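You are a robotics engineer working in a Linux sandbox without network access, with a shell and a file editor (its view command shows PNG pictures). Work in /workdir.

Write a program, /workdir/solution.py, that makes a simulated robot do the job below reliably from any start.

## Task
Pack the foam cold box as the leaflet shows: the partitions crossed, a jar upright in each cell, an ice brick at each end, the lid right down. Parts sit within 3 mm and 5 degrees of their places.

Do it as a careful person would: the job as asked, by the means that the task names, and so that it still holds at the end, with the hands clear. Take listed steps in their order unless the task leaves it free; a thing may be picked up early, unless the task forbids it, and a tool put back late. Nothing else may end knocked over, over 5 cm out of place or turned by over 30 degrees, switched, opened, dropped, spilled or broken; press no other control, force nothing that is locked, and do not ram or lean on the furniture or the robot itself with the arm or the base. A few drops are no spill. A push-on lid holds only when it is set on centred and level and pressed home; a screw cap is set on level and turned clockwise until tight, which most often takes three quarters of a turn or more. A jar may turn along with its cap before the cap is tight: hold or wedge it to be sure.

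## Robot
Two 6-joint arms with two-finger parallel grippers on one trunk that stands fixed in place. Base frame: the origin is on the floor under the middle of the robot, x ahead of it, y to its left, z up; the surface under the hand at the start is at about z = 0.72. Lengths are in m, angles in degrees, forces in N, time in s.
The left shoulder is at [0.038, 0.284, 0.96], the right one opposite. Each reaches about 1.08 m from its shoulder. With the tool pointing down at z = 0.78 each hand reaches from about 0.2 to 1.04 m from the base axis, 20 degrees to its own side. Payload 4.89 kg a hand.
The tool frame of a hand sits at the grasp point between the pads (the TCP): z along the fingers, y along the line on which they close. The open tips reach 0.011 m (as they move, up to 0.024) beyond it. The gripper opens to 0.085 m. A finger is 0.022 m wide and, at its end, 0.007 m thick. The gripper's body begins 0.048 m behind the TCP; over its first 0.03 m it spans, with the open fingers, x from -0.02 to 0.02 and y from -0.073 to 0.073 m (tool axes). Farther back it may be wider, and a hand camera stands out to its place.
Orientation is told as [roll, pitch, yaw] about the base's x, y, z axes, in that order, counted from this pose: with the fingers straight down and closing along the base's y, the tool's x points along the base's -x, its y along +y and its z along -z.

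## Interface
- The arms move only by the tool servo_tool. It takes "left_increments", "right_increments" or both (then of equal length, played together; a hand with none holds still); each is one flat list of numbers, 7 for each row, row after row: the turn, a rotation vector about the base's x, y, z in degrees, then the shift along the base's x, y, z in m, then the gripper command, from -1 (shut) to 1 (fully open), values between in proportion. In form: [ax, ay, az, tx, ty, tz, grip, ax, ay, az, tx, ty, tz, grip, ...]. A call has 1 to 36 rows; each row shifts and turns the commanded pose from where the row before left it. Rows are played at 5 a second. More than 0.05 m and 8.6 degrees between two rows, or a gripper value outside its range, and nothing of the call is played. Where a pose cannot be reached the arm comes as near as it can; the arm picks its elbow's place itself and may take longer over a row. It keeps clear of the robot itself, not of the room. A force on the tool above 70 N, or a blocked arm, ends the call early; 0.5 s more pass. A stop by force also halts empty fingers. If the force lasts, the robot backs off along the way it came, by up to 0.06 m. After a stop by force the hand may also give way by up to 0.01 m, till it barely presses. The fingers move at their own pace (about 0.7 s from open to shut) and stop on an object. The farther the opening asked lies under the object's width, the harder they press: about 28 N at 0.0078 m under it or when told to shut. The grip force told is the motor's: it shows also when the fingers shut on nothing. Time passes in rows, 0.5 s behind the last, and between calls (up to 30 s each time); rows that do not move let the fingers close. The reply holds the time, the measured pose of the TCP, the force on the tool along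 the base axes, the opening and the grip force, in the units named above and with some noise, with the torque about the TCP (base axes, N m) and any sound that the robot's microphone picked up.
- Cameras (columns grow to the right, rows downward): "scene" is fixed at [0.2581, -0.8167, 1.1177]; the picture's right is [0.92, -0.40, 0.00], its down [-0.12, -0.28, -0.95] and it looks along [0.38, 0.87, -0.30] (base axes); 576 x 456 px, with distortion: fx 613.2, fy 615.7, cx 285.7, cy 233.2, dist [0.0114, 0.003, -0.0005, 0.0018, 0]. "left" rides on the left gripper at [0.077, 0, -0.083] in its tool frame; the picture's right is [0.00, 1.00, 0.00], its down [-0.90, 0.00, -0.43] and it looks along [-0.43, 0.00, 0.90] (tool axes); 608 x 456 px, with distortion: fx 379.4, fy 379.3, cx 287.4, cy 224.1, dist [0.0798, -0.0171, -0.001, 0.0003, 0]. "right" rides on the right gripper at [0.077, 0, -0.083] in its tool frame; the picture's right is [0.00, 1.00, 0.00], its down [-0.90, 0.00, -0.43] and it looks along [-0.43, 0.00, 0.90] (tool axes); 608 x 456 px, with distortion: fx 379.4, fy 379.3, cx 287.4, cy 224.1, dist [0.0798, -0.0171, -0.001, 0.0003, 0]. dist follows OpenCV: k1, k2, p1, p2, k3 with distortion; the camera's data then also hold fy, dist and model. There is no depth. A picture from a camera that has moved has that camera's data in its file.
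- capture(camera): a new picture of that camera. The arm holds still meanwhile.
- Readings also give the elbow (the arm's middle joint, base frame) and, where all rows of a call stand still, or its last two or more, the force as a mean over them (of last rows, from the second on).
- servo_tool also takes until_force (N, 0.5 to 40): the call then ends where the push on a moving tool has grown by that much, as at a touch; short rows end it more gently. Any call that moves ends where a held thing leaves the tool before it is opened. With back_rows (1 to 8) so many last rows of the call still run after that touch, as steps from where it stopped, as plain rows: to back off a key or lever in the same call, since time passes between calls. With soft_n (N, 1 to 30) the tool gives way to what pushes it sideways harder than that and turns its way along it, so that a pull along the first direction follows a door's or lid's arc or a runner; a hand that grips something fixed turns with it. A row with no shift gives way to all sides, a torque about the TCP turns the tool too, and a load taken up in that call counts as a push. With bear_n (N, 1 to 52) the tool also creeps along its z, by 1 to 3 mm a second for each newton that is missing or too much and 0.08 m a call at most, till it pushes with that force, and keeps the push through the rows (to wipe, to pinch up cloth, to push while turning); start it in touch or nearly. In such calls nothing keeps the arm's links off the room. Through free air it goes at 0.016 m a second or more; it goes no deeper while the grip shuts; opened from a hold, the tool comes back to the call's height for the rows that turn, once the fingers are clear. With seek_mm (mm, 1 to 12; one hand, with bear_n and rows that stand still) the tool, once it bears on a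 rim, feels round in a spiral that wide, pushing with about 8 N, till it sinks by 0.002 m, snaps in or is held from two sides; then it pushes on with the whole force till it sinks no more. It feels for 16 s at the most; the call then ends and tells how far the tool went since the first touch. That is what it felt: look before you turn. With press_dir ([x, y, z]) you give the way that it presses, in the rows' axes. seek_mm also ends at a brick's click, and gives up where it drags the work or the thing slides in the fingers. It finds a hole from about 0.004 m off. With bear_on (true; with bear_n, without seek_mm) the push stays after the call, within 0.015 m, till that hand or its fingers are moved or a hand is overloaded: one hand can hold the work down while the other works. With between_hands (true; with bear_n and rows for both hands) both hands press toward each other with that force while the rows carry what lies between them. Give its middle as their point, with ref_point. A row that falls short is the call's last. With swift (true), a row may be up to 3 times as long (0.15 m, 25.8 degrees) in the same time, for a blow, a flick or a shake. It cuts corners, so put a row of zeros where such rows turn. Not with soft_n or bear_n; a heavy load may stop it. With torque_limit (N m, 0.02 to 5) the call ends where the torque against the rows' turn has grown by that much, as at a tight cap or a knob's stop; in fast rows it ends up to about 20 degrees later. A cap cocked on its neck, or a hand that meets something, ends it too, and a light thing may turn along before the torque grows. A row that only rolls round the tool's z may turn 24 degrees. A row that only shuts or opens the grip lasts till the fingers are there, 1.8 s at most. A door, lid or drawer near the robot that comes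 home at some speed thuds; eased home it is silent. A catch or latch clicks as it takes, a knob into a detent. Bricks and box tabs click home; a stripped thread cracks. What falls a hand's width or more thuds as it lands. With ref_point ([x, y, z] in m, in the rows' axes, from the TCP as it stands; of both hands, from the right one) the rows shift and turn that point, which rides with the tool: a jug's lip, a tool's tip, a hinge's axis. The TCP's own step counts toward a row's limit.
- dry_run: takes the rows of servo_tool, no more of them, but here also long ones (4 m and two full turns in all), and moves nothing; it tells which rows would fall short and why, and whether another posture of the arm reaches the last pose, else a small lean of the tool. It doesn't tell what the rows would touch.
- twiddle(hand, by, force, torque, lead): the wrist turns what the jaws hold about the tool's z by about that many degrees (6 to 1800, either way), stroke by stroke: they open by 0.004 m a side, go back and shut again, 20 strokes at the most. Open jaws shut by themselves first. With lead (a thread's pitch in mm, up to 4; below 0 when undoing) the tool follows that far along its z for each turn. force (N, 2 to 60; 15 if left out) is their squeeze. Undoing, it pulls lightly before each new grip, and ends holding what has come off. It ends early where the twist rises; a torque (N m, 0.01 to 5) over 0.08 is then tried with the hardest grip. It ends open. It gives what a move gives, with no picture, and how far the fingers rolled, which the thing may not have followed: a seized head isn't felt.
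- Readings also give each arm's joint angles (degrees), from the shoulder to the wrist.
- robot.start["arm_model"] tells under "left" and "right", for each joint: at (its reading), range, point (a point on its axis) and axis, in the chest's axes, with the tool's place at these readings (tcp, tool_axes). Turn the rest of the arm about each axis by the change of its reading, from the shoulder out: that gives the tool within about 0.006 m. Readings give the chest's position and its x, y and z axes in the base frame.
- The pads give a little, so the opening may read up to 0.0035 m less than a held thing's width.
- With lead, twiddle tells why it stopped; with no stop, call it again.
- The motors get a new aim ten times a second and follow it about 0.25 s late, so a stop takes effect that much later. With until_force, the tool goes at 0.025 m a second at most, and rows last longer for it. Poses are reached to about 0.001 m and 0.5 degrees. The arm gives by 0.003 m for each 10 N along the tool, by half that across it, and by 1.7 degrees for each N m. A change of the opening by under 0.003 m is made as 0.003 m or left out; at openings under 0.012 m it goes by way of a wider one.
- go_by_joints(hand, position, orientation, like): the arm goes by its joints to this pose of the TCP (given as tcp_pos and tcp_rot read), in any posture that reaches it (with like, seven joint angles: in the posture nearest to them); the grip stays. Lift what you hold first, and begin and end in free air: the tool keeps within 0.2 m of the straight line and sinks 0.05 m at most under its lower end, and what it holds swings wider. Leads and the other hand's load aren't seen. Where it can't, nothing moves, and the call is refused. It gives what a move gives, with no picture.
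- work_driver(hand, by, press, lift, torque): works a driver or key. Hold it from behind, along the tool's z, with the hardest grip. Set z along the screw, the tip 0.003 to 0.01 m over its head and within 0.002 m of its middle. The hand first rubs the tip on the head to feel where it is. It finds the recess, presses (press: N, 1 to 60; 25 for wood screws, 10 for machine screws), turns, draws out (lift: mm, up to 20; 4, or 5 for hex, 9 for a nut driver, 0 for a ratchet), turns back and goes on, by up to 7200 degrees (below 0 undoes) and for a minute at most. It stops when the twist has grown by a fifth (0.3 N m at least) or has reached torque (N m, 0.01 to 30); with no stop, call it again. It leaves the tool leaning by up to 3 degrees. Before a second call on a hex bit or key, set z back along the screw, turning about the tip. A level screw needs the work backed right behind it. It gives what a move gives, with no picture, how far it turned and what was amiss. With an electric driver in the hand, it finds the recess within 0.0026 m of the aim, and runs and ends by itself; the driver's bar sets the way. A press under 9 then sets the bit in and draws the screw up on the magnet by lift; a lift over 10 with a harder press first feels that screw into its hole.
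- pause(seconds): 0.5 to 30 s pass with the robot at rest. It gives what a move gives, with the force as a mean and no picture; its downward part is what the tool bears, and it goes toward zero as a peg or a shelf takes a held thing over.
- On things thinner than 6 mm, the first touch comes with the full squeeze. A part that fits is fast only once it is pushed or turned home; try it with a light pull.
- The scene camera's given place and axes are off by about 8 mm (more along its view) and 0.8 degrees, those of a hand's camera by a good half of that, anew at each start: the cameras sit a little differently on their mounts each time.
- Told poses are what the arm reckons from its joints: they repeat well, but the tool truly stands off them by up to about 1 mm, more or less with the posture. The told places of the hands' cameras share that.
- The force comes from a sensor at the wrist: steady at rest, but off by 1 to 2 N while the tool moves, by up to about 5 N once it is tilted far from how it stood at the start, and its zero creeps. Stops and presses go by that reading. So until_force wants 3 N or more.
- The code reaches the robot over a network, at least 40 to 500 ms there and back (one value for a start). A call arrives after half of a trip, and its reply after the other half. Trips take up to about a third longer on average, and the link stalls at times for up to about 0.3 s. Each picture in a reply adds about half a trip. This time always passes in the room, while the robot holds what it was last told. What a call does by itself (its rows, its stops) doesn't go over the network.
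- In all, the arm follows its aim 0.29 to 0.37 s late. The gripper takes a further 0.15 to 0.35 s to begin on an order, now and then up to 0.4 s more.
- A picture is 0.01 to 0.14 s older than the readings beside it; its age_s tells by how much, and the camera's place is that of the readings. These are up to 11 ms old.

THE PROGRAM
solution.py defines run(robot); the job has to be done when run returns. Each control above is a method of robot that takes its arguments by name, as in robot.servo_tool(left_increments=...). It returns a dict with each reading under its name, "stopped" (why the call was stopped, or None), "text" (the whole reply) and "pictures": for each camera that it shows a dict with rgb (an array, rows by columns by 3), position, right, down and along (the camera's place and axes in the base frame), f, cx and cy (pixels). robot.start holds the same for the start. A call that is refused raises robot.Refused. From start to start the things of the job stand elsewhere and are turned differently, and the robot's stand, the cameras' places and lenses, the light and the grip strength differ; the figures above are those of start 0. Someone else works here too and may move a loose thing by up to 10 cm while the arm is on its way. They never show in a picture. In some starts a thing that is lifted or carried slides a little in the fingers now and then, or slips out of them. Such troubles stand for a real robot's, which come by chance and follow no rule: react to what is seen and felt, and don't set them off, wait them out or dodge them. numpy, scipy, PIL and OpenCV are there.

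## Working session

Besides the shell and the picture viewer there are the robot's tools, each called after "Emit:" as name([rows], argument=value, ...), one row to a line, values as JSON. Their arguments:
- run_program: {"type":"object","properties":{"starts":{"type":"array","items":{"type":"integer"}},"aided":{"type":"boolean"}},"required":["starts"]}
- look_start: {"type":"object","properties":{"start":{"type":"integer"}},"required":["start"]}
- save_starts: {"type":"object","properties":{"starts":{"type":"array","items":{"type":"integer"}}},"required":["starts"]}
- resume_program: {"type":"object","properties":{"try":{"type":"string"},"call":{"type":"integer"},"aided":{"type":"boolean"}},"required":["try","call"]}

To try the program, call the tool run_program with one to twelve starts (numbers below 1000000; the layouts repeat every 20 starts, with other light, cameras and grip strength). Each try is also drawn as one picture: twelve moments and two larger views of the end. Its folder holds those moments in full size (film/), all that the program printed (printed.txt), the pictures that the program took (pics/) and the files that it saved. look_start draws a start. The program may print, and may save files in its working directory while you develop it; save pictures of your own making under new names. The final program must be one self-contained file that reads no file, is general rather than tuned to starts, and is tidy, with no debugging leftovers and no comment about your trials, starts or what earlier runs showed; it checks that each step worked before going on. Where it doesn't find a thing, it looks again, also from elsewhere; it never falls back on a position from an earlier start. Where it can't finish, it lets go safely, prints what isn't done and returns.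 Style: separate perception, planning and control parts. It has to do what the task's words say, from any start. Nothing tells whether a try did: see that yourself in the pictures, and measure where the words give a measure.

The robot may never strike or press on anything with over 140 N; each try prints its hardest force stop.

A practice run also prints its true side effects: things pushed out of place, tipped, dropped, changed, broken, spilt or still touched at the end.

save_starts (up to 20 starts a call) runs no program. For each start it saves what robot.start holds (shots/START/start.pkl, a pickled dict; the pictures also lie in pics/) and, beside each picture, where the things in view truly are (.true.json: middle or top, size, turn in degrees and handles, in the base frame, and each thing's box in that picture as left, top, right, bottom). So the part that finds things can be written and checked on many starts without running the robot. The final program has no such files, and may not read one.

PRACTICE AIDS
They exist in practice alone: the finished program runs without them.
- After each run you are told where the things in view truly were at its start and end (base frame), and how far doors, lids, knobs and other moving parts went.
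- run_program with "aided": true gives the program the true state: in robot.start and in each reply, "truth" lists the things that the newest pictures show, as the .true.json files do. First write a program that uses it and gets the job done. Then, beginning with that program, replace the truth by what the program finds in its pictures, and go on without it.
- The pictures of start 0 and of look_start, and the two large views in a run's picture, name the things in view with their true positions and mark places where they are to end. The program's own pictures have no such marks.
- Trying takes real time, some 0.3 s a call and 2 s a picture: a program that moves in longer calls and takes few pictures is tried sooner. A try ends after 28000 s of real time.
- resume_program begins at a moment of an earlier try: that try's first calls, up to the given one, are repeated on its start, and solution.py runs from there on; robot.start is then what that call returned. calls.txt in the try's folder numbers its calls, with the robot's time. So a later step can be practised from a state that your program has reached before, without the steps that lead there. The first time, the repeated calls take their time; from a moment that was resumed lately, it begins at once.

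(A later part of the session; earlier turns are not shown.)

```bash
cd /workdir && cat src/a_geometry.py src/b_shapes.py
```

```text
"""Packs the foam cold box: two crossed partitions, four jars, two ice bricks and the lid.

The hand cameras are first calibrated on the box. Each round then looks into the box and does the
next thing that is not yet right, so a part that was moved or has slipped is found and taken again.
"""

import copy
import functools
import itertools
from collections import Counter
from dataclasses import dataclass, field, replace

import cv2
import numpy as np
from scipy.optimize import least_squares
from scipy.spatial.transform import Rotation

# ============================================================================
# Geometry: poses are 4 x 4 matrices, lengths are in m, angles in degrees.
# ============================================================================

TABLE = 0.72
DOWN = np.diag([-1.0, 1.0, -1.0])
CAMERA_PLACE = np.array([0.077, 0.0, -0.083])
FULL_OPENING = 0.085


def frame(position=(0, 0, 0), rotation=np.eye(3)):
    pose = np.eye(4)
    pose[:3, :3], pose[:3, 3] = rotation, position
    return pose


def upright(x=0.0, y=0.0, z=0.0, yaw=0.0):
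    return frame((x, y, z), Rotation.from_euler("z", yaw, degrees=True).as_matrix())


def nudge(step):
    """Pose for a shift step[:3] and a rotation vector step[3:]."""
    return frame(step[:3], cv2.Rodrigues(np.radians(step[3:]))[0])


def apply(pose, points):
    return np.asarray(points) @ pose[:3, :3].T + pose[:3, 3]


def relative(origin, pose):
    return np.linalg.inv(origin) @ pose


def yaw_of(pose):
    return np.degrees(np.arctan2(pose[1, 0], pose[0, 0]))


def tilt_of(pose):
    return np.degrees(np.arccos(np.clip(pose[2, 2], -1, 1)))


def twist_of(tool):
    """A tool's yaw, apart from its lean."""
    *_, z, w = Rotation.from_matrix(tool[:3, :3] @ DOWN).as_quat(canonical=True)
    return np.degrees(2 * np.arctan2(z, w))


def wrap(angle, about=0.0, period=180.0):
    return (angle - about + period / 2) % period - period / 2 + about


def apart(a, b):
    """Level distance between two poses."""
    return np.linalg.norm(a[:2, 3] - b[:2, 3])


def alike(a, b):
    """1 for equal poses, falling toward 0 as they differ by more than 0.03 m or 40 degrees."""
    change = relative(a, b)
    angle = np.degrees(Rotation.from_matrix(change[:3, :3]).magnitude())
    return np.exp(-(np.linalg.norm(change[:3, 3]) / 0.03) ** 2 - (angle / 40) ** 2)


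def levelled(pose):
    return upright(*pose[:3, 3], yaw_of(pose))


def on_table(pose):
    return upright(*pose[:2, 3], TABLE, yaw_of(pose))


def tip_length(opening):
    """How far the finger tips reach beyond the TCP."""
    return np.interp(opening, [0.026, 0.048, 0.06, 0.085], [0.023, 0.022, 0.019, 0.011])


# ============================================================================
# Perception: things are known by the outlines of their convex pieces.
# ============================================================================

# Mixes of red, green and blue in which a colour stands out from what is round it.
HUES = {"tan": (1.0, -0.5, -0.5), "gold": (-0.6, 1.6, -1.0), "blue": (-1.0, 0.0, 1.0)}
# The least change per pixel that counts as an edge.
EDGE_SLOPE = {"light": 0.022, "tan": 0.012, "gold": 0.012, "blue": 0.016}
# Colours as the logarithms of red and of blue over green: the two ends of each one's range, and its width.
COLOURS = {"gold": ((0.18, -0.55), (0.28, -1.3), 0.12), "orange": ((0.51, -0.22), (0.74, -1.3), 0.115),
           "blue": ((-0.46, 0.37), (-1.0, 0.55), 0.24)}
PAINTS = ["plain", *COLOURS]


def rectangle(half_x, half_y, z):
    return np.array([(x, y, z) for x in (-half_x, half_x) for y in (-half_y, half_y)])


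def disc(radius, z):
    angles = np.linspace(0, 2 * np.pi, 48, endpoint=False)
    return np.c_[radius * np.cos(angles), radius * np.sin(angles), np.full(48, z)]


def rounded_block(half_x, half_y, bottom, top, radius):
    octant = np.array([step for step in itertools.product(range(5), repeat=3) if sum(step) == 4], float)
    octant *= radius / np.linalg.norm(octant, axis=1, keepdims=True)
    corner = np.array([half_x, half_y, (top - bottom) / 2]) - radius + octant
    corners = [corner * signs for signs in itertools.product((-1, 1), repeat=3)]
    return np.vstack(corners) + (0, 0, (top + bottom) / 2)


def card_corners(half):
    profile = [(half - 0.004, 0), (half, 0.004), (half, 0.046), (half - 0.004, 0.05)]
    return np.array([(side * x, y, z) for x, z in profile for side in (-1, 1) for y in (-0.0018, 0.0018)])


@dataclass(eq=False)
class Piece:
    """A convex set of points; `sign` is 1 if it has more of the channel than its surroundings."""
    points: np.ndarray
    channel: str
    sign: int = 1


@dataclass
class Solid:
    """An upright block, or a cylinder if it has no half_y."""
    half_x: float
    half_y: float
    bottom: float
    top: float
    paint: str = "plain"
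    x: float = 0.0
    y: float = 0.0

    def distance(self, points):
        """From its surface to the points; negative inside."""
        x, y, z = np.moveaxis(points - (self.x, self.y, (self.bottom + self.top) / 2), -1, 0)
        level = [np.abs(x) - self.half_x, np.abs(y) - self.half_y] if self.half_y else [np.hypot(x, y) - self.half_x]
        beyond = np.array(level + [np.abs(z) - (self.top - self.bottom) / 2])
        return np.linalg.norm(np.maximum(beyond, 0), axis=0) + np.minimum(beyond.max(axis=0), 0)


def distance_to(solids, points):
    return np.min([solid.distance(points) for solid in solids], axis=0)


def skin(solids, spacing, middle=0.0):
    """Evenly spread points of a body's surface, with their normals and the numbers of their paints."""
    extent = np.max([(abs(solid.x) + solid.half_x, abs(solid.y) + (solid.half_y or solid.half_x),
                      max(solid.top - middle, middle - solid.bottom)) for solid in solids], axis=0)
    axes = [np.arange(-count, count + 1) * spacing for count in np.ceil(extent / spacing)]
    grid = np.stack(np.meshgrid(*axes), -1).reshape(-1, 3) + (0, 0, middle)
    points = grid[np.abs(distance_to(solids, grid) - 1e-6) < spacing / 2]
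    normals = np.stack([distance_to(solids, points + step) - distance_to(solids, points - step)
                        for step in np.eye(3) * 1e-4], -1)
    normals /= np.linalg.norm(normals, axis=1, keepdims=True) + 1e-12
    points = points - normals * distance_to(solids, points)[:, None]
    paints = np.array([PAINTS.index(solid.paint) for solid in solids])
    return points, normals, paints[np.argmin([solid.distance(points) for solid in solids], axis=0)]


@dataclass(eq=False)
class Shape:
    """A kind of thing, with its origin under its middle and x along its length."""
    name: str
    pieces: list
    solids: list
    top: float              # height of its upper face
    rest: float             # where its foot is expected before it is packed
    sure: float             # support from which a fit counts as the thing
    round: bool = False
    rival: object = None    # another shape that this one's outline partly fits
    bulk: object = None     # points that span it, where the pieces don't

    @property
    def points(self):
        return np.vstack([piece.points for piece in self.pieces]) if self.bulk is None else self.bulk

    @property
    def middle(self):
        return np.array([0, 0, self.top / 2])

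    @functools.cache
    def skin(self, spacing):
        return skin(self.solids, spacing, self.top / 2)


def top_of(shape, pose):
    return apply(pose, (0, 0, shape.top))


def foot_of(shape, pose):
    """The height of a thing's lowest point."""
    return apply(pose, shape.points)[:, 2].min()


def tipped(shape, pose, roll, pitch):
    """The pose turned about the middle of the thing's top."""
    return pose @ nudge((0, 0, shape.top, roll, pitch, 0)) @ upright(z=-shape.top)


def turned(shape, pose):
    """The shape with its outline as it is at this pose."""
    return replace(shape, pieces=[replace(piece, points=apply(pose, piece.points)) for piece in shape.pieces])


BOX = Shape("box", top=0.07, rest=TABLE, sure=0.66, pieces=[
    Piece(rectangle(0.1067, 0.0618, 0.07), "light", -1),
    Piece(rectangle(0.1125, 0.0671, 0.07), "light"),
    Piece(rounded_block(0.1254, 0.0804, 0, 0.062, 0.009), "light"),
    *[Piece(rectangle(0.004, 0.0278, 0.0495) + (x, y, 0), "light")
      for x in (-0.072, 0.072) for y in (-0.0322, 0.0322)]],
    solids=[Solid(0.125, 0.08, 0, 0.014)] + [solid for side in (-1, 1) for solid in (
        Solid(0.009, 0.08, 0, 0.061, x=side * 0.116), Solid(0.003, 0.067, 0, 0.07, x=side * 0.11),
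        Solid(0.125, 0.009, 0, 0.061, y=side * 0.071), Solid(0.112, 0.003, 0, 0.07, y=side * 0.065),
        Solid(0.004, 0.07, 0, 0.0495, x=side * 0.072))])
SHADED_BOX = replace(BOX, sure=0.54)     # as seen from close by, in the shadow of the hand
LID = Shape("lid", top=0.045, rest=TABLE + 0.009, sure=0.72, rival=BOX, pieces=[
    Piece(rounded_block(0.1251, 0.0801, 0, 0.045, 0.009), "light"),
    Piece(rounded_block(0.0443, 0.0123, 0.054, 0.06, 0.003), "light")],
    solids=[Solid(0.125, 0.08, 0, 0.045), Solid(0.044, 0.012, 0, 0.06)])
LONG_CARD = Shape("long partition", top=0.05, rest=TABLE + 0.009, sure=0.74, pieces=[
    Piece(card_corners(0.0752), "tan")],
    solids=[Solid(0.075, 0.0018, 0, 0.05)])
SHORT_CARD = Shape("short partition", top=0.05, rest=TABLE + 0.009, sure=0.7, rival=LONG_CARD, pieces=[
    Piece(card_corners(0.0592), "tan")],
    solids=[Solid(0.059, 0.0018, 0, 0.05)])
JAR = Shape("jar", top=0.072, rest=TABLE + 0.004, sure=0.68, round=True, pieces=[
    Piece(np.vstack([disc(0.023, 0.0575), disc(0.023, 0.071), disc(0.0218, 0.0722)]), "gold")],
    bulk=np.vstack([disc(0.025, 0), disc(0.025, 0.05), disc(0.023, 0.072)]),
    solids=[Solid(0.02399, 0, 0, 0.071, "orange"), Solid(0.024, 0, 0.011, 0.041),
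            Solid(0.024, 0, 0.0575, 0.072, "gold")])
FALLEN_JAR = replace(JAR, pieces=[
    *JAR.pieces, Piece(np.vstack([disc(0.022, 0), disc(0.0245, 0.003), disc(0.025, 0.0135)]), "tan")])
BRICK = Shape("ice brick", top=0.066, rest=TABLE + 0.004, sure=0.66, pieces=[
    Piece(rounded_block(0.056, 0.0132, 0, 0.066, 0.005), "blue"),
    Piece(np.vstack([disc(0.008, 0.066), disc(0.008, 0.0706)]), "blue", -1)],
    solids=[Solid(0.0552, 0.0126, 0.0006, 0.0654, "blue"), Solid(0.008, 0, 0.05, 0.0706)])
FALLEN_BRICK = replace(BRICK, pieces=BRICK.pieces[:1])
```

```bash
cd /workdir && cat src/c_vision.py
```

```text
class View:
    """A hand camera's picture, with the parts of it that are hidden."""

    def __init__(self, picture, mount=np.eye(4)):
        u, _, vt = np.linalg.svd(np.array([picture["right"], picture["down"], picture["along"]], float).T)
        self.told = frame(picture["position"], u @ vt)
        self.pose = self.told @ mount
        self.focal = np.array([picture["f"], picture.get("fy", picture["f"])])
        self.centre = np.array([picture["cx"], picture["cy"]])
        self.distortion = picture.get("dist", np.zeros(5))
        self.rgb = cv2.GaussianBlur(np.asarray(picture["rgb"], np.float32), (0, 0), 0.7)
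        self.clear = np.zeros(self.rgb.shape[:2], np.float32)
        self.clear[3:-3, 3:-3] = 1
        self.channels = {}

    def flat(self, points, camera=None):
        """Points as an ideal camera of focal length 1 sees them."""
        camera = self.pose if camera is None else camera
        local = (points - camera[:3, 3]) @ camera[:3, :3]
        return local[..., :2] / np.maximum(local[..., 2:], 0.005)

    def project(self, points, camera=None):
        x, y = np.moveaxis(self.flat(points, camera), -1, 0)
        k1, k2, p1, p2, k3 = self.distortion
        r2 = np.minimum(x * x + y * y, 1.5)
        radial = 1 + r2 * (k1 + r2 * (k2 + r2 * k3))
        bent = [x * radial + 2 * p1 * x * y + p2 * (r2 + 2 * x * x),
                y * radial + 2 * p2 * x * y + p1 * (r2 + 2 * y * y)]
        return np.stack(bent, -1) * self.focal + self.centre

    def hide(self, points, margin=6):
        hull = cv2.convexHull(np.clip(self.project(points), -5000, 5000).astype(np.int32))
        cv2.fillConvexPoly(self.clear, hull, 0)
        cv2.polylines(self.clear, [hull], True, 0, 2 * margin)

    def hide_fingers(self, tool, opening):
        tip, inner = tip_length(opening), opening / 2
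        finger = [(0.011, inner, tip), (0.011, inner + 0.008, tip), (0.014, inner + 0.016, tip - 0.016),
                  (0.016, inner + 0.02, tip - 0.04), (-0.011, inner, tip), (-0.02, inner, -0.048)]
        linkage = [(0.02, inner, tip - 0.04), (0.02, inner + 0.03, tip - 0.04), (0.02, 0.075, -0.048),
                   (-0.02, 0.075, -0.048), (-0.02, inner - 0.012, -0.048)]
        for part, side in itertools.product((finger, linkage), (-1, 1)):
            self.hide(apply(tool, np.array(part) * (1, side, 1)))

    def channel(self, name):
        if name not in self.channels:
            total = self.rgb.sum(axis=2) + 20
            self.channels[name] = np.log(total) if name == "light" else self.rgb @ np.float32(HUES[name]) / total
        return self.channels[name]

    def colour(self):
        """Each pixel's colour as in COLOURS, without the picture's cast."""
        levels, brightness = np.log(self.rgb + 6), self.rgb.sum(axis=2)
        colour = levels[..., ::2] - levels[..., 1:2]
        neutral = (np.abs(colour).max(axis=2) < 0.35) & (brightness >= np.median(brightness))
        return colour - (np.median(colour[neutral], axis=0) if neutral.any() else 0)

    def paints(self):
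        """How much each pixel looks like each paint, from -1 to 1; near 0 where it is too dark to tell."""
        likeness = []
        for first, last, width in COLOURS.values():
            span, offset = np.subtract(last, first), self.colour - first
            offset = offset - np.clip(offset @ span / (span @ span), 0, 1)[..., None] * span
            likeness.append(2 / (1 + ((offset ** 2).sum(axis=2) / width ** 2) ** 3) - 1)
        plain = np.minimum(-np.max(likeness, axis=0), 0.1)
        return np.float32([plain, *likeness] * np.clip(self.rgb.sum(axis=2) / 50 - 0.3, 0, 1))

    def without_parts(self):
        """The same view with everything hidden that has the colours of the jars and bricks."""
        vivid = cv2.morphologyEx(np.uint8(self.paints[0] < -0.3), cv2.MORPH_OPEN, np.ones((5, 5)))
        vivid = cv2.morphologyEx(vivid, cv2.MORPH_CLOSE, np.ones((25, 25)))
        view = copy.copy(self)
        view.clear = self.clear * (cv2.dilate(vivid, np.ones((5, 5))) == 0)
        return view


def sample(image, pixels):
    """Interpolates an image at pixel positions of any shape; zero outside it."""
    grid = np.float32(np.clip(pixels, -100, 5000)).reshape(len(pixels), -1, 2)
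    return cv2.remap(image, grid[..., 0], grid[..., 1], cv2.INTER_LINEAR).reshape(pixels.shape[:-1])


def outline(piece, pose, view, spacing):
    """Points of the piece's silhouette, about `spacing` pixels apart, and its direction at them."""
    flat = view.flat(apply(pose, piece.points)) * view.focal
    ring = cv2.convexHull(np.float32(flat), returnPoints=False)[:, 0]
    ring = np.append(ring, ring[0])
    run = np.append(0, np.cumsum(np.linalg.norm(np.diff(flat[ring], axis=0), axis=1)))
    count = int(np.clip(run[-1] / spacing, 16, 400))
    stations = (np.arange(count) + 0.5) * run[-1] / count
    side = np.searchsorted(run, stations) - 1
    corners = piece.points[ring]
    along = corners[side + 1] - corners[side]
    points = corners[side] + along * ((stations - run[side]) / np.diff(run)[side])[:, None]
    return points, along / np.linalg.norm(along, axis=1, keepdims=True)


def outward(start, end):
    """Unit normals of an outline's steps from `start` to `end`."""
    step = end - start
    return step[:, ::-1] * (1, -1) / np.maximum(np.linalg.norm(step, axis=1, keepdims=True), 1e-12)


@dataclass
class Edges:
    """Visible outline points of a shape and the edges found beside them."""
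    points: np.ndarray
    normals: np.ndarray
    pixels: np.ndarray
    found: np.ndarray
    visible: float

    def misfit(self, view, pose, camera=None):
        return ((view.project(apply(pose, self.points), camera) - self.pixels) * self.normals).sum(axis=1)


def find_edges(shape, pose, view, reach, floor=-np.inf):
    """Looks `reach` pixels to both sides of the outline above the height `floor`."""
    offsets = np.arange(-reach - 1, reach + 1.1, 0.5)
    columns, total = [], 0
    for piece in shape.pieces:
        points, along = outline(piece, pose, view, spacing=5)
        placed = apply(pose, points)
        pixels = view.project(placed)
        normals = outward(pixels, view.project(apply(pose, points + 1e-4 * along)))
        total += np.sum(placed[:, 2] > floor)
        keep = (placed[:, 2] > floor) & (sample(view.clear, pixels[:, None])[:, 0] > 0.99)
        if not keep.any():
            continue
        points, pixels, normals = points[keep], pixels[keep], normals[keep]
        across = pixels[:, None] + offsets[:, None] * normals[:, None]
        strip = across[:, :, None] + np.arange(-2, 3)[:, None] * (normals[:, ::-1] * (1, -1))[:, None, None]
        profile = sample(view.channel(piece.channel), strip).mean(axis=2)
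        slope = piece.sign * (profile[:, :-2] - profile[:, 2:]) / EDGE_SLOPE[piece.channel]
        before, middle, after = slope[:, :-2], slope[:, 1:-1], slope[:, 2:]
        peak = (middle > 1) & (middle >= before) & (middle > after) & (sample(view.clear, across)[:, 2:-2] > 0.5)
        merit = peak * np.sqrt(np.abs(middle)) * np.exp(-(offsets[2:-2] / reach) ** 2)
        best = np.arange(len(points)), merit.argmax(axis=1)
        bend = np.minimum(before[best] - 2 * middle[best] + after[best], -1e-6)
        offset = offsets[2:-2][best[1]] + 0.25 * np.clip((before[best] - after[best]) / bend, -1, 1)
        columns.append((points, normals, pixels + offset[:, None] * normals, merit[best] > 0))
    if not columns:
        return Edges(np.zeros((0, 3)), np.zeros((0, 2)), np.zeros((0, 2)), np.zeros(0, bool), 0.0)
    points, normals, pixels, found = (np.concatenate(column) for column in zip(*columns))
    return Edges(points, normals, pixels, found, len(points) / total)


@dataclass
class Fit:
    pose: np.ndarray
    visible: float      # the share of the outline that is in view
    support: float      # the share of that which lies on edges
    weakest: float      # the same, for the ends or the sides alone, whichever is less
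    edges: Edges = field(repr=False)


LEVEL = np.array([0.01, 0.01, 0.0002, 0.02, 0.02, 5.0])
FREE = np.array([0.01, 0.01, 0.005, 1.5, 1.5, 5.0])


def refine(shape, pose, view, leeway=LEVEL, reaches=(8, 5, 3, 2.5, 2.5), floor=-np.inf, more_views=()):
    """Draws a pose onto the picture's edges; `leeway` is how far it may be off along and about its axes."""
    pivot = upright(z=shape.top)
    leeway = np.array(leeway) * ((1, 1, 1, 1, 1, 1e-3) if shape.round else 1)

    def moved(step):
        return pose @ pivot @ nudge(step * leeway) @ upright(z=-shape.top)

    step = np.zeros(6)
    for reach in reaches:
        seen = [(find_edges(shape, moved(step), each, reach, floor), each) for each in (view, *more_views)]
        misfit, *others = (np.concatenate([edges.misfit(each, trial) for edges, each in seen])
                           for trial in map(moved, [step, *(step + 0.01 * np.eye(6))]))
        slopes = (others - misfit).T / 0.01
        found, change = np.concatenate([edges.found for edges, _ in seen]), np.zeros(6)
        for scale in np.geomspace(reach, reach / 4, 5):
            weights = 0.3 * found / (1 + ((misfit + slopes @ change) / scale) ** 2) ** 2
            weighted = slopes.T * weights
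            change = np.linalg.solve(weighted @ slopes + np.eye(6), -weighted @ misfit - step)
        step += change
    return judge(shape, moved(step), view, floor)


def judge(shape, pose, view, floor=-np.inf):
    edges = find_edges(shape, pose, view, 2.5, floor)
    misfit = edges.misfit(view, pose)
    edges.found &= np.abs(misfit) < 1.6
    glare = sample(view.channel("light"), edges.pixels[:, None])[:, 0] > np.log(755) if len(misfit) else False
    weights = np.where(glare & ~edges.found, 0.33, 1.0)
    support = edges.found.sum() / max(weights.sum(), 1)
    say = np.array([edges.misfit(view, pose @ upright(*shift)) - misfit for shift in np.eye(2) * 1e-4]) ** 2
    say *= weights / (say.sum(axis=0) + 1e-12)
    weakest = np.min((say @ edges.found + 3 * support) / (say.sum(axis=1) + 3))
    return Fit(pose, edges.visible, support, weakest, edges)


class Plan:
    """A view redrawn as seen from straight above, true to scale at one height."""
    CELL = 0.002

    def __init__(self, view, height, centre, half):
        self.view, self.height = view, height
        self.size = 2 * int(half / self.CELL) + 1
        self.corner = np.asarray(centre[:2]) - self.size // 2 * self.CELL
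        rows, columns = np.mgrid[:self.size, :self.size] * self.CELL
        self.pixels = view.project(np.stack([columns + self.corner[0], rows + self.corner[1],
                                             np.full_like(rows, height)], -1))
        self.clear = cv2.erode(np.float32(sample(view.clear, self.pixels) > 0.99), np.ones((5, 5)))
        self.fields = {}

    def cells(self, points):
        eye = self.view.pose[:3, 3]
        on_plane = eye + (points - eye) * ((self.height - eye[2]) / (points[:, 2:] - eye[2]))
        return (on_plane[:, :2] - self.corner) / self.CELL

    def directions(self, name):
        """Which way the channel grows at each cell: a unit vector at an edge, shorter elsewhere."""
        if name not in self.fields:
            image = sample(cv2.GaussianBlur(self.view.channel(name), (0, 0), 1.0), self.pixels)
            growth = np.stack([cv2.Sobel(image, -1, 1, 0), cv2.Sobel(image, -1, 0, 1)], -1) / 8
            length = np.sqrt((growth ** 2).sum(axis=2) + (1.5 * EDGE_SLOPE[name]) ** 2)
            self.fields[name] = cv2.GaussianBlur(growth * (self.clear / length)[..., None], (0, 0), 0.7)
        return self.fields[name]

    def likeness(self, shape, pose, span, floor):
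        """How well the shape's outline agrees with the edges, for shifts of up to `span` cells."""
        total, count = np.zeros((2 * span + 1, 2 * span + 1), np.float32), 1
        for piece in shape.pieces:
            points, along = outline(piece, pose, self.view, spacing=9)
            placed = apply(pose, points)
            above = placed[:, 2] > floor
            cells = self.cells(placed[above])
            normals = outward(cells, self.cells(apply(pose, points + 1e-4 * along)[above]))
            directions = self.directions(piece.channel)
            windows = np.lib.stride_tricks.sliding_window_view(directions, total.shape, axis=(0, 1))
            first = np.clip(np.round(cells).astype(int) - span, 0, len(windows) - 1)
            total += piece.sign * np.tensordot(np.float32(normals), windows[first[:, 1], first[:, 0]], 2)
            count += len(cells)
        return total / count


def detect(shape, view, centre, radius, yaws=None, rest=None, leeway=LEVEL, floor=-np.inf, most=8):
    """Fits of the shape standing within `radius` of `centre`, the likeliest first."""
    rest = shape.rest if rest is None else rest
    extent = np.linalg.norm(shape.points[:, :2], axis=1).max()
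    if shape.round:
        yaws = [0.0]
    elif yaws is None:
        yaws = np.arange(0, 180, np.degrees(0.006 / extent))
    span = int(min(radius, 0.04) / Plan.CELL)
    plan = Plan(view, rest + shape.top, centre, radius + extent + 0.1)
    tiles = int(np.ceil(radius / 0.08 - 0.5))
    guesses = []
    for shift in itertools.product(np.arange(-tiles, tiles + 1) * 0.08, repeat=2):
        x, y = np.add(centre[:2], shift)
        if np.any(np.abs(view.flat(np.array([x, y, plan.height]))) > (0.9, 0.7)):
            continue
        scores = np.array([plan.likeness(shape, upright(x, y, rest, yaw), span, floor) for yaw in yaws])
        best = scores.max(axis=0)
        for row, column in np.argwhere((best > 0.2) & (best == cv2.dilate(best, np.ones((7, 7))))):
            guesses.append((best[row, column], upright(x + (column - span) * Plan.CELL, y + (row - span) * Plan.CELL,
                                                       rest, yaws[scores[:, row, column].argmax()])))
    fits = []
    for _, guess in sorted(guesses, key=lambda guess: -guess[0]):
        if len(fits) < most and all(apart(guess, fit.pose) > 0.012 for fit in fits):
            fits.append(refine(shape, guess, view, leeway, (5, 3, 2.5, 2.5), floor))
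    return sorted(fits, key=lambda fit: -fit.support * np.sqrt(fit.visible))


def convincing(shape, fit, view):
    if fit.support < shape.sure or fit.weakest < 0.75 * shape.sure or fit.visible < 0.2:
        return False
    if shape.rival is None:
        return True
    yaws = yaw_of(fit.pose) + np.array([-2, 0, 2])
    return not any(rival.support > max(shape.rival.sure, fit.support - 0.04)
                   for rival in detect(shape.rival, view, fit.pose[:3, 3], 0.024, yaws, most=2))


def spot(shape, view, guess, leeway=LEVEL, rises=(0.0,), wanted=lambda pose: True, wide=True):
    """The thing at or near a guessed pose, or else the nearest one in the picture; None if there is none."""
    def search(radius, yaws, most):
        fits = [fit for rise in rises
                for fit in detect(shape, view, guess[:3, 3], radius, yaws, guess[2, 3] + rise, leeway, most=most)]
        if yaws is not None:
            fits.append(refine(shape, guess, view, leeway, (5, 3, 2.5, 2.5)))
        return [fit for fit in fits if wanted(fit.pose) and convincing(shape, fit, view)]

    fits = search(0.024, yaw_of(guess) + np.arange(-6, 7, 1.5), 2)
    if not fits and wide:
        fits = search(0.16, None, 6)
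    if not fits:
        return None
    nearest = min(fits, key=lambda fit: apart(fit.pose, guess))
    best = max((fit for fit in fits if apart(fit.pose, nearest.pose) < 0.03), key=lambda fit: fit.support)
    if abs(wrap(yaw_of(best.pose) - yaw_of(guess), period=360)) > 90:
        best.pose = best.pose @ upright(yaw=180)
    return best


def lettered(pose, view):
    """Whether the two lines of blue print show on a lid at this pose."""
    x = np.linspace(-0.06, 0.06, 80)[:, None]
    y = np.add.outer(np.add.outer((-0.047, 0.047), (-0.014, 0, 0.014)), np.linspace(-0.004, 0.004, 5))
    points = np.stack(np.broadcast_arrays(x, y[:, :, None], LID.top), -1)
    pixels = view.project(apply(pose, points))
    blue, light = (sample(view.channel(name), pixels).reshape(2, 3, 4, -1).mean(axis=3) for name in ("blue", "light"))
    return np.mean((blue[:, 1] - blue[:, ::2].max(axis=1) > 0.01) & (light.max(axis=1) - light[:, 1] < 0.5)) > 0.7


def find_lid(views, guess, radius):
    """The lid's pose near a guessed one, whether it lies level or leans on something; None if it doesn't show."""
    def starts(view):
        yield guess
        for roll, rise in ((0, 0), (0, 0.05), (-28, 0.035), (28, 0.035)):
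            lean = tipped(LID, np.eye(4), roll, 0)
            for fit in detect(turned(LID, lean), view, guess[:3, 3], radius, rest=LID.rest + rise, most=3):
                yield from (tipped(LID, fit.pose @ lean, 0, pitch) for pitch in (0, 15, -15))

    leeway = (0.02, 0.02, 0.02, 12, 12, 8)
    for view in views:
        fits = [refine(LID, pose, view, leeway, (20, 12, 8, 5, 3, 2.5, 2.5)) for pose in starts(view)]
        fits = [fit for fit in fits if fit.support > 0.62 and lettered(fit.pose, view)]
        if fits:
            others = [other for other in views if other is not view]
            pose = max(fits, key=lambda fit: fit.support).pose
            pose = refine(LID, pose, view, leeway, (12, 8, 5, 3, 2.5, 2.5), more_views=others).pose
            return levelled(pose) if tilt_of(pose) < 1 else pose
    return None


def fit_held(shape, view, pose):
    """A part in the fingers, which may have slid down and swung since it was at `pose`."""
    leeway, best = (0.002, 0.001, 0.004, 0.3, 1.5, 0.5), None
    for swing in (0, -6, 6, -12, 12):
        for slide in np.arange(0, 0.017, 0.004):
            fit = refine(shape, upright(z=-slide) @ tipped(shape, pose, 0, swing), view, leeway)
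            best = fit if best is None or fit.support > best.support + 0.05 * bool(swing) else best
        if best.support > 0.8:
            break
    return best


def clings(shape, view, pose, gap):
    """Whether a part let go at `pose` has gone aside with one of the fingers, which opened by the vector `gap`."""
    leeway = (0.001, 0.0007, 0.001, 0.3, 0.3, 0.3)
    stayed, *aside = (refine(shape, frame(side * gap) @ pose, view, leeway, (4, 2.5, 2.5)) for side in (0, -1, 1))
    return max(fit.support for fit in aside) > max(stayed.support, 0.6)


def fit_packed(shape, view, pose, play):
    """A part standing in the box within `play` of `pose`, by what shows of its top; None if it isn't there."""
    floor = pose[2, 3] + shape.top - (0.016 if shape.round else 0.006)
    leeway = (0.003, 0.003, 0.0002, 0.02, 0.02, 2.0)
    fits = detect(shape, view, pose[:3, 3], play, [yaw_of(pose)], pose[2, 3], leeway, floor, most=1) if play else []
    best = max(fits + [refine(shape, pose, view, leeway, (5, 3, 2.5, 2.5), floor)], key=lambda fit: fit.support)
    return best if best.support > 0.5 else None


def calibrate(views, fits):
    """The camera's true place on its mount and the box's pose, from views of the box; also the misfit in pixels."""
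    leeway = np.array([0.004, 0.004, 0.007, 0.5, 0.5, 0.5])
    corners = BOX.pieces[0].points
    seen = [view.project(apply(fit.pose, corners)) for view, fit in zip(views, fits)]
    first = upright(*fits[0].pose[:2, 3], TABLE, yaw_of(fits[0].pose))

    def unpack(values):
        return nudge(values[:6] * leeway), first @ upright(values[6] / 100, values[7] / 100, 0, values[8])

    def misfits(values):
        mount, box = unpack(values)
        return np.concatenate([(view.project(apply(box, corners), view.told @ mount) - pixels).ravel()
                               for view, pixels in zip(views, seen)])

    values = least_squares(lambda values: np.append(misfits(values), values[:6]), np.zeros(9), loss="soft_l1").x
    return (*unpack(values), np.sqrt(np.mean(misfits(values) ** 2)))


# ============================================================================
# Perception of a part that has fallen and may lie any way up: by its colours.
# ============================================================================

def cloud(scene, spacing):
    """Surface points of a list of (shape, pose), and their paints."""
    return (np.vstack([apply(pose, shape.skin(spacing)[0]) for shape, pose in scene]),
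            np.concatenate([shape.skin(spacing)[2] for shape, _ in scene]))


class Traces:
    """The colours in a view that the known scene does not account for, and how far off that scene is."""

    def __init__(self, shape, view, scene):
        self.view, self.eye = view, view.pose[:3, 3]
        points, paints = cloud(scene, 0.002)
        ranges = np.linalg.norm(points - self.eye, axis=1)
        nearest = np.full(view.clear.shape, 1e5, np.float32)
        np.minimum.at(nearest, self.pixels(points), np.round(ranges * 1000) * 8 + paints)
        nearest = cv2.erode(nearest, np.ones((5, 5)))
        self.range = np.where(view.clear > 0.5, nearest // 8 / 1000, 0)
        likeness = view.paints * view.clear
        for paint in range(1, len(PAINTS)):
            expected = cv2.dilate(np.uint8(nearest % 8 == paint), np.ones((7, 7))) > 0
            likeness[paint, expected] = np.minimum(likeness[paint, expected], 0)
        self.likeness = np.array([cv2.GaussianBlur(image, (0, 0), 2.0) for image in likeness])
        own = [paint for paint in set(shape.skin(0.008)[2]) if paint]
        self.coloured = np.float32(self.likeness[own].max(axis=0) > 0.3)

    def pixels(self, points):
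        """Rows and columns; what is out of the picture falls on its hidden border."""
        pixels = np.clip(self.view.project(points) + 0.5, 0, np.array(self.view.clear.shape[::-1]) - 1).astype(int)
        return pixels[..., 1], pixels[..., 0]

    def haze(self, points):
        """How much of the shape's colours shows round each point."""
        return cv2.blur(self.coloured, (41, 41))[self.pixels(points)]

    def spill(self, points, normals):
        """How much of the shape's colours shows just outside the outline of a skin."""
        sight = self.eye - points
        rim = np.abs((sight * normals).sum(axis=-1)) < 0.3 * np.linalg.norm(sight, axis=-1)
        return (rim * self.coloured[self.pixels(points + 0.008 * normals)]).sum(axis=-1) / (rim.sum(axis=-1) + 1)

    def compare(self, points, normals, paints):
        """The picture area that each point of a skin stands for, and how well its paint is matched."""
        sight = self.eye - points
        ranges = np.linalg.norm(sight, axis=-1)
        pixels = self.pixels(points)
        facing = np.maximum((sight * normals).sum(axis=-1), 0) / ranges * (ranges < self.range[pixels] + 0.005)
        return facing / ranges ** 2, np.maximum(self.likeness[(paints, *pixels)], -np.minimum(4 * facing ** 2, 1))


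def fit_fallen(shape, views, scene, around, half_x, half_y, loose):
    """The pose of a part that is not in the known scene, in a rectangle round a pose; None if none shows.

    One that is `loose`, out of the box, has to show all of its colours.
    """
    traces = [Traces(shape, view, scene) for view in views]
    random = np.random.default_rng(0)

    def voxels(points):
        cells = (points - on_table(around)[:3, 3] + (0.36, 0.36, 0.003)) / 0.003
        return tuple(np.moveaxis(np.clip(cells, 0, (239, 239, 79)).astype(int), -1, 0))

    taken = np.zeros((240, 240, 80), bool)
    taken[..., 0] = taken[voxels(cloud(scene, 0.002)[0])] = True
    ground = cv2.dilate(np.float32((taken * np.arange(80)).max(axis=2)), np.ones((5, 5)))

    def compare(places, turns, spacing):
        """As in Traces, with how far each pose is in doubt: smaller than what shows, inside something or in the air."""
        points, normals, paints = shape.skin(spacing)
        points, normals = (points - shape.middle) @ turns.mT + places[..., None, :], normals @ turns.mT
        area, match = np.moveaxis([trace.compare(points, normals, paints) for trace in traces], 1, 0)
        spill = np.mean([trace.spill(points, normals) for trace in traces], axis=0)
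        cells = voxels(points - 0.004 * normals)
        hovering = np.maximum((cells[2] - ground[cells[:2]]).min(axis=-1) - 5, 0) / 6
        return area, match, paints, 1.5 * spill + 4 * taken[cells].mean(axis=-1) + hovering ** 2

    def merit(places, turns, spacing):
        area, match, _, doubt = compare(places, turns, spacing)
        gain = (area * match).sum(axis=(0, -1))
        return gain - doubt * np.abs(gain)

    def moved(places, turns, steps):
        twists = Rotation.from_rotvec(0.35 * steps[..., 3:].reshape(-1, 3)).as_matrix()
        return places + 0.01 * steps[..., :3], turns @ twists.reshape(*steps.shape[:-1], 3, 3)

    places = apply(on_table(around), random.uniform((-half_x, -half_y, 0.013), (half_x, half_y, 0.125), (40000, 3)))
    pull = np.mean([trace.haze(places) for trace in traces], axis=0)
    if pull.max() < 0.15:
        return None
    places = random.choice(places, 2000, p=pull ** 3 / np.sum(pull ** 3))
    turns = Rotation.random(len(places), random).as_matrix()
    merits = merit(places, turns, 0.008)
    for size, keep in zip(np.geomspace(1, 0.15, 20), np.geomspace(80, 8, 20).astype(int)):
        best = np.argsort(-merits)[:keep]
        steps = random.normal(size=(keep, 24, 6)) * size
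        steps[:, :2] = 0
        places, turns = moved(places[best, None], turns[best, None], steps)
        turns[:, 1] = turns[:, 1] @ DOWN
        merits = merit(places, turns, 0.008)
        best = np.arange(keep), merits.argmax(axis=1)
        places, turns, merits = places[best], turns[best], merits[best]
    place, turn = places[merits.argmax()], turns[merits.argmax()]
    step, spread = np.zeros(6), 0.1 * np.eye(6)
    for _ in range(16):
        steps = random.multivariate_normal(step, spread, 100)
        best = steps[np.argsort(-merit(*moved(place, turn, steps), 0.003))[:16]]
        step, spread = best.mean(axis=0), (best - step).T @ (best - step) / len(best)
    place, turn = moved(place, turn, step)
    area, match, paints, doubt = compare(place, turn, 0.004)
    matched = np.array([(area * match)[:, paints == paint].sum(axis=1) for paint in set(paints) if paint])
    share = matched.sum(axis=0) / (area[:, paints > 0].sum(axis=1) + 1e-9) * (1 - doubt)
    if np.median(matched.sum(axis=0)) < 120 or np.median(share) < 0.25 or (loose and matched.sum(axis=1).min() < 0):
        return None
    return frame(place - turn @ shape.middle, turn)


def flat_bricks(views, centre):
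    """Poses of bricks that may lie on a broad face near `centre`, by their outlines alone."""
    lying = nudge((0, 0, 0.013, 90, 0, 0)) @ frame(-BRICK.middle)
    shape = replace(turned(FALLEN_BRICK, lying), top=0.026)
    return [fit.pose @ lying for view in views for fit in detect(shape, view, centre, 0.04, leeway=FREE, most=1)]


def sharpen(shape, pose, views):
    """Draws a fallen part's pose onto the edges in several views, and tells a brick's top by its white cap.

    By their colour, two bricks that lie side by side may pass for one across both; their outlines tell them apart.
    """
    def drawn(poses):
        fits = (refine(outlined, pose, views[0], leeway, (reach, 6, 4, 2.5, 2.5), more_views=views[1:])
                for pose in poses for reach in (6, 14))
        best = max(poses + [fit.pose for fit in fits],
                   key=lambda pose: sum(judge(outlined, pose, view).edges.found.sum() for view in views))
        return best, np.mean([judge(outlined, best, view).support for view in views])

    def capped(pose):
        cap = apply(pose, disc(0.004, shape.top + 0.001))
        sights = [relative(pose, view.pose)[:3, 3] - (0, 0, shape.top) for view in views]
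        blues = [sample(view.paints[PAINTS.index("blue")], view.project(cap)[:, None]).mean() for view in views]
        return -sum(max(sight[2] / np.linalg.norm(sight), 0) * blue for sight, blue in zip(sights, blues))

    outlined, leeway = FALLEN_JAR if shape is JAR else FALLEN_BRICK, (0.003, 0.003, 0.003, 5, 5, 5)
    pose, support = drawn([pose])
    if shape is JAR:
        return pose
    if support < 0.5:
        flat, support = drawn([pose] + flat_bricks(views, apply(pose, shape.middle)))
        pose = drawn([flat])[0] if support > 0.6 else pose
    return max(pose, pose @ frame((0, 0, shape.top), DOWN), key=capped)


def find_clutter(views, scene, centre):
    """Points round `centre` that a thing outside the scene takes up: two views show its colour and none denies it."""
    level = np.arange(-0.14, 0.141, 0.004)
    points = np.stack(np.meshgrid(level + centre[0], level + centre[1], TABLE + np.arange(0.01, 0.06, 0.004)), -1)
    votes = np.zeros((2, *points.shape[:-1]))
    for view in views:
        for shape, pose in scene:
            view.hide(apply(pose, shape.points))
        warmth, pixels = view.colour @ (1, -1), view.project(points)
        votes += [sample(view.clear * np.float32(np.where(sign * warmth > 0.4, 1, -2)), pixels) for sign in (1, -1)]
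    return points[votes.max(axis=0) > 1.5]
```

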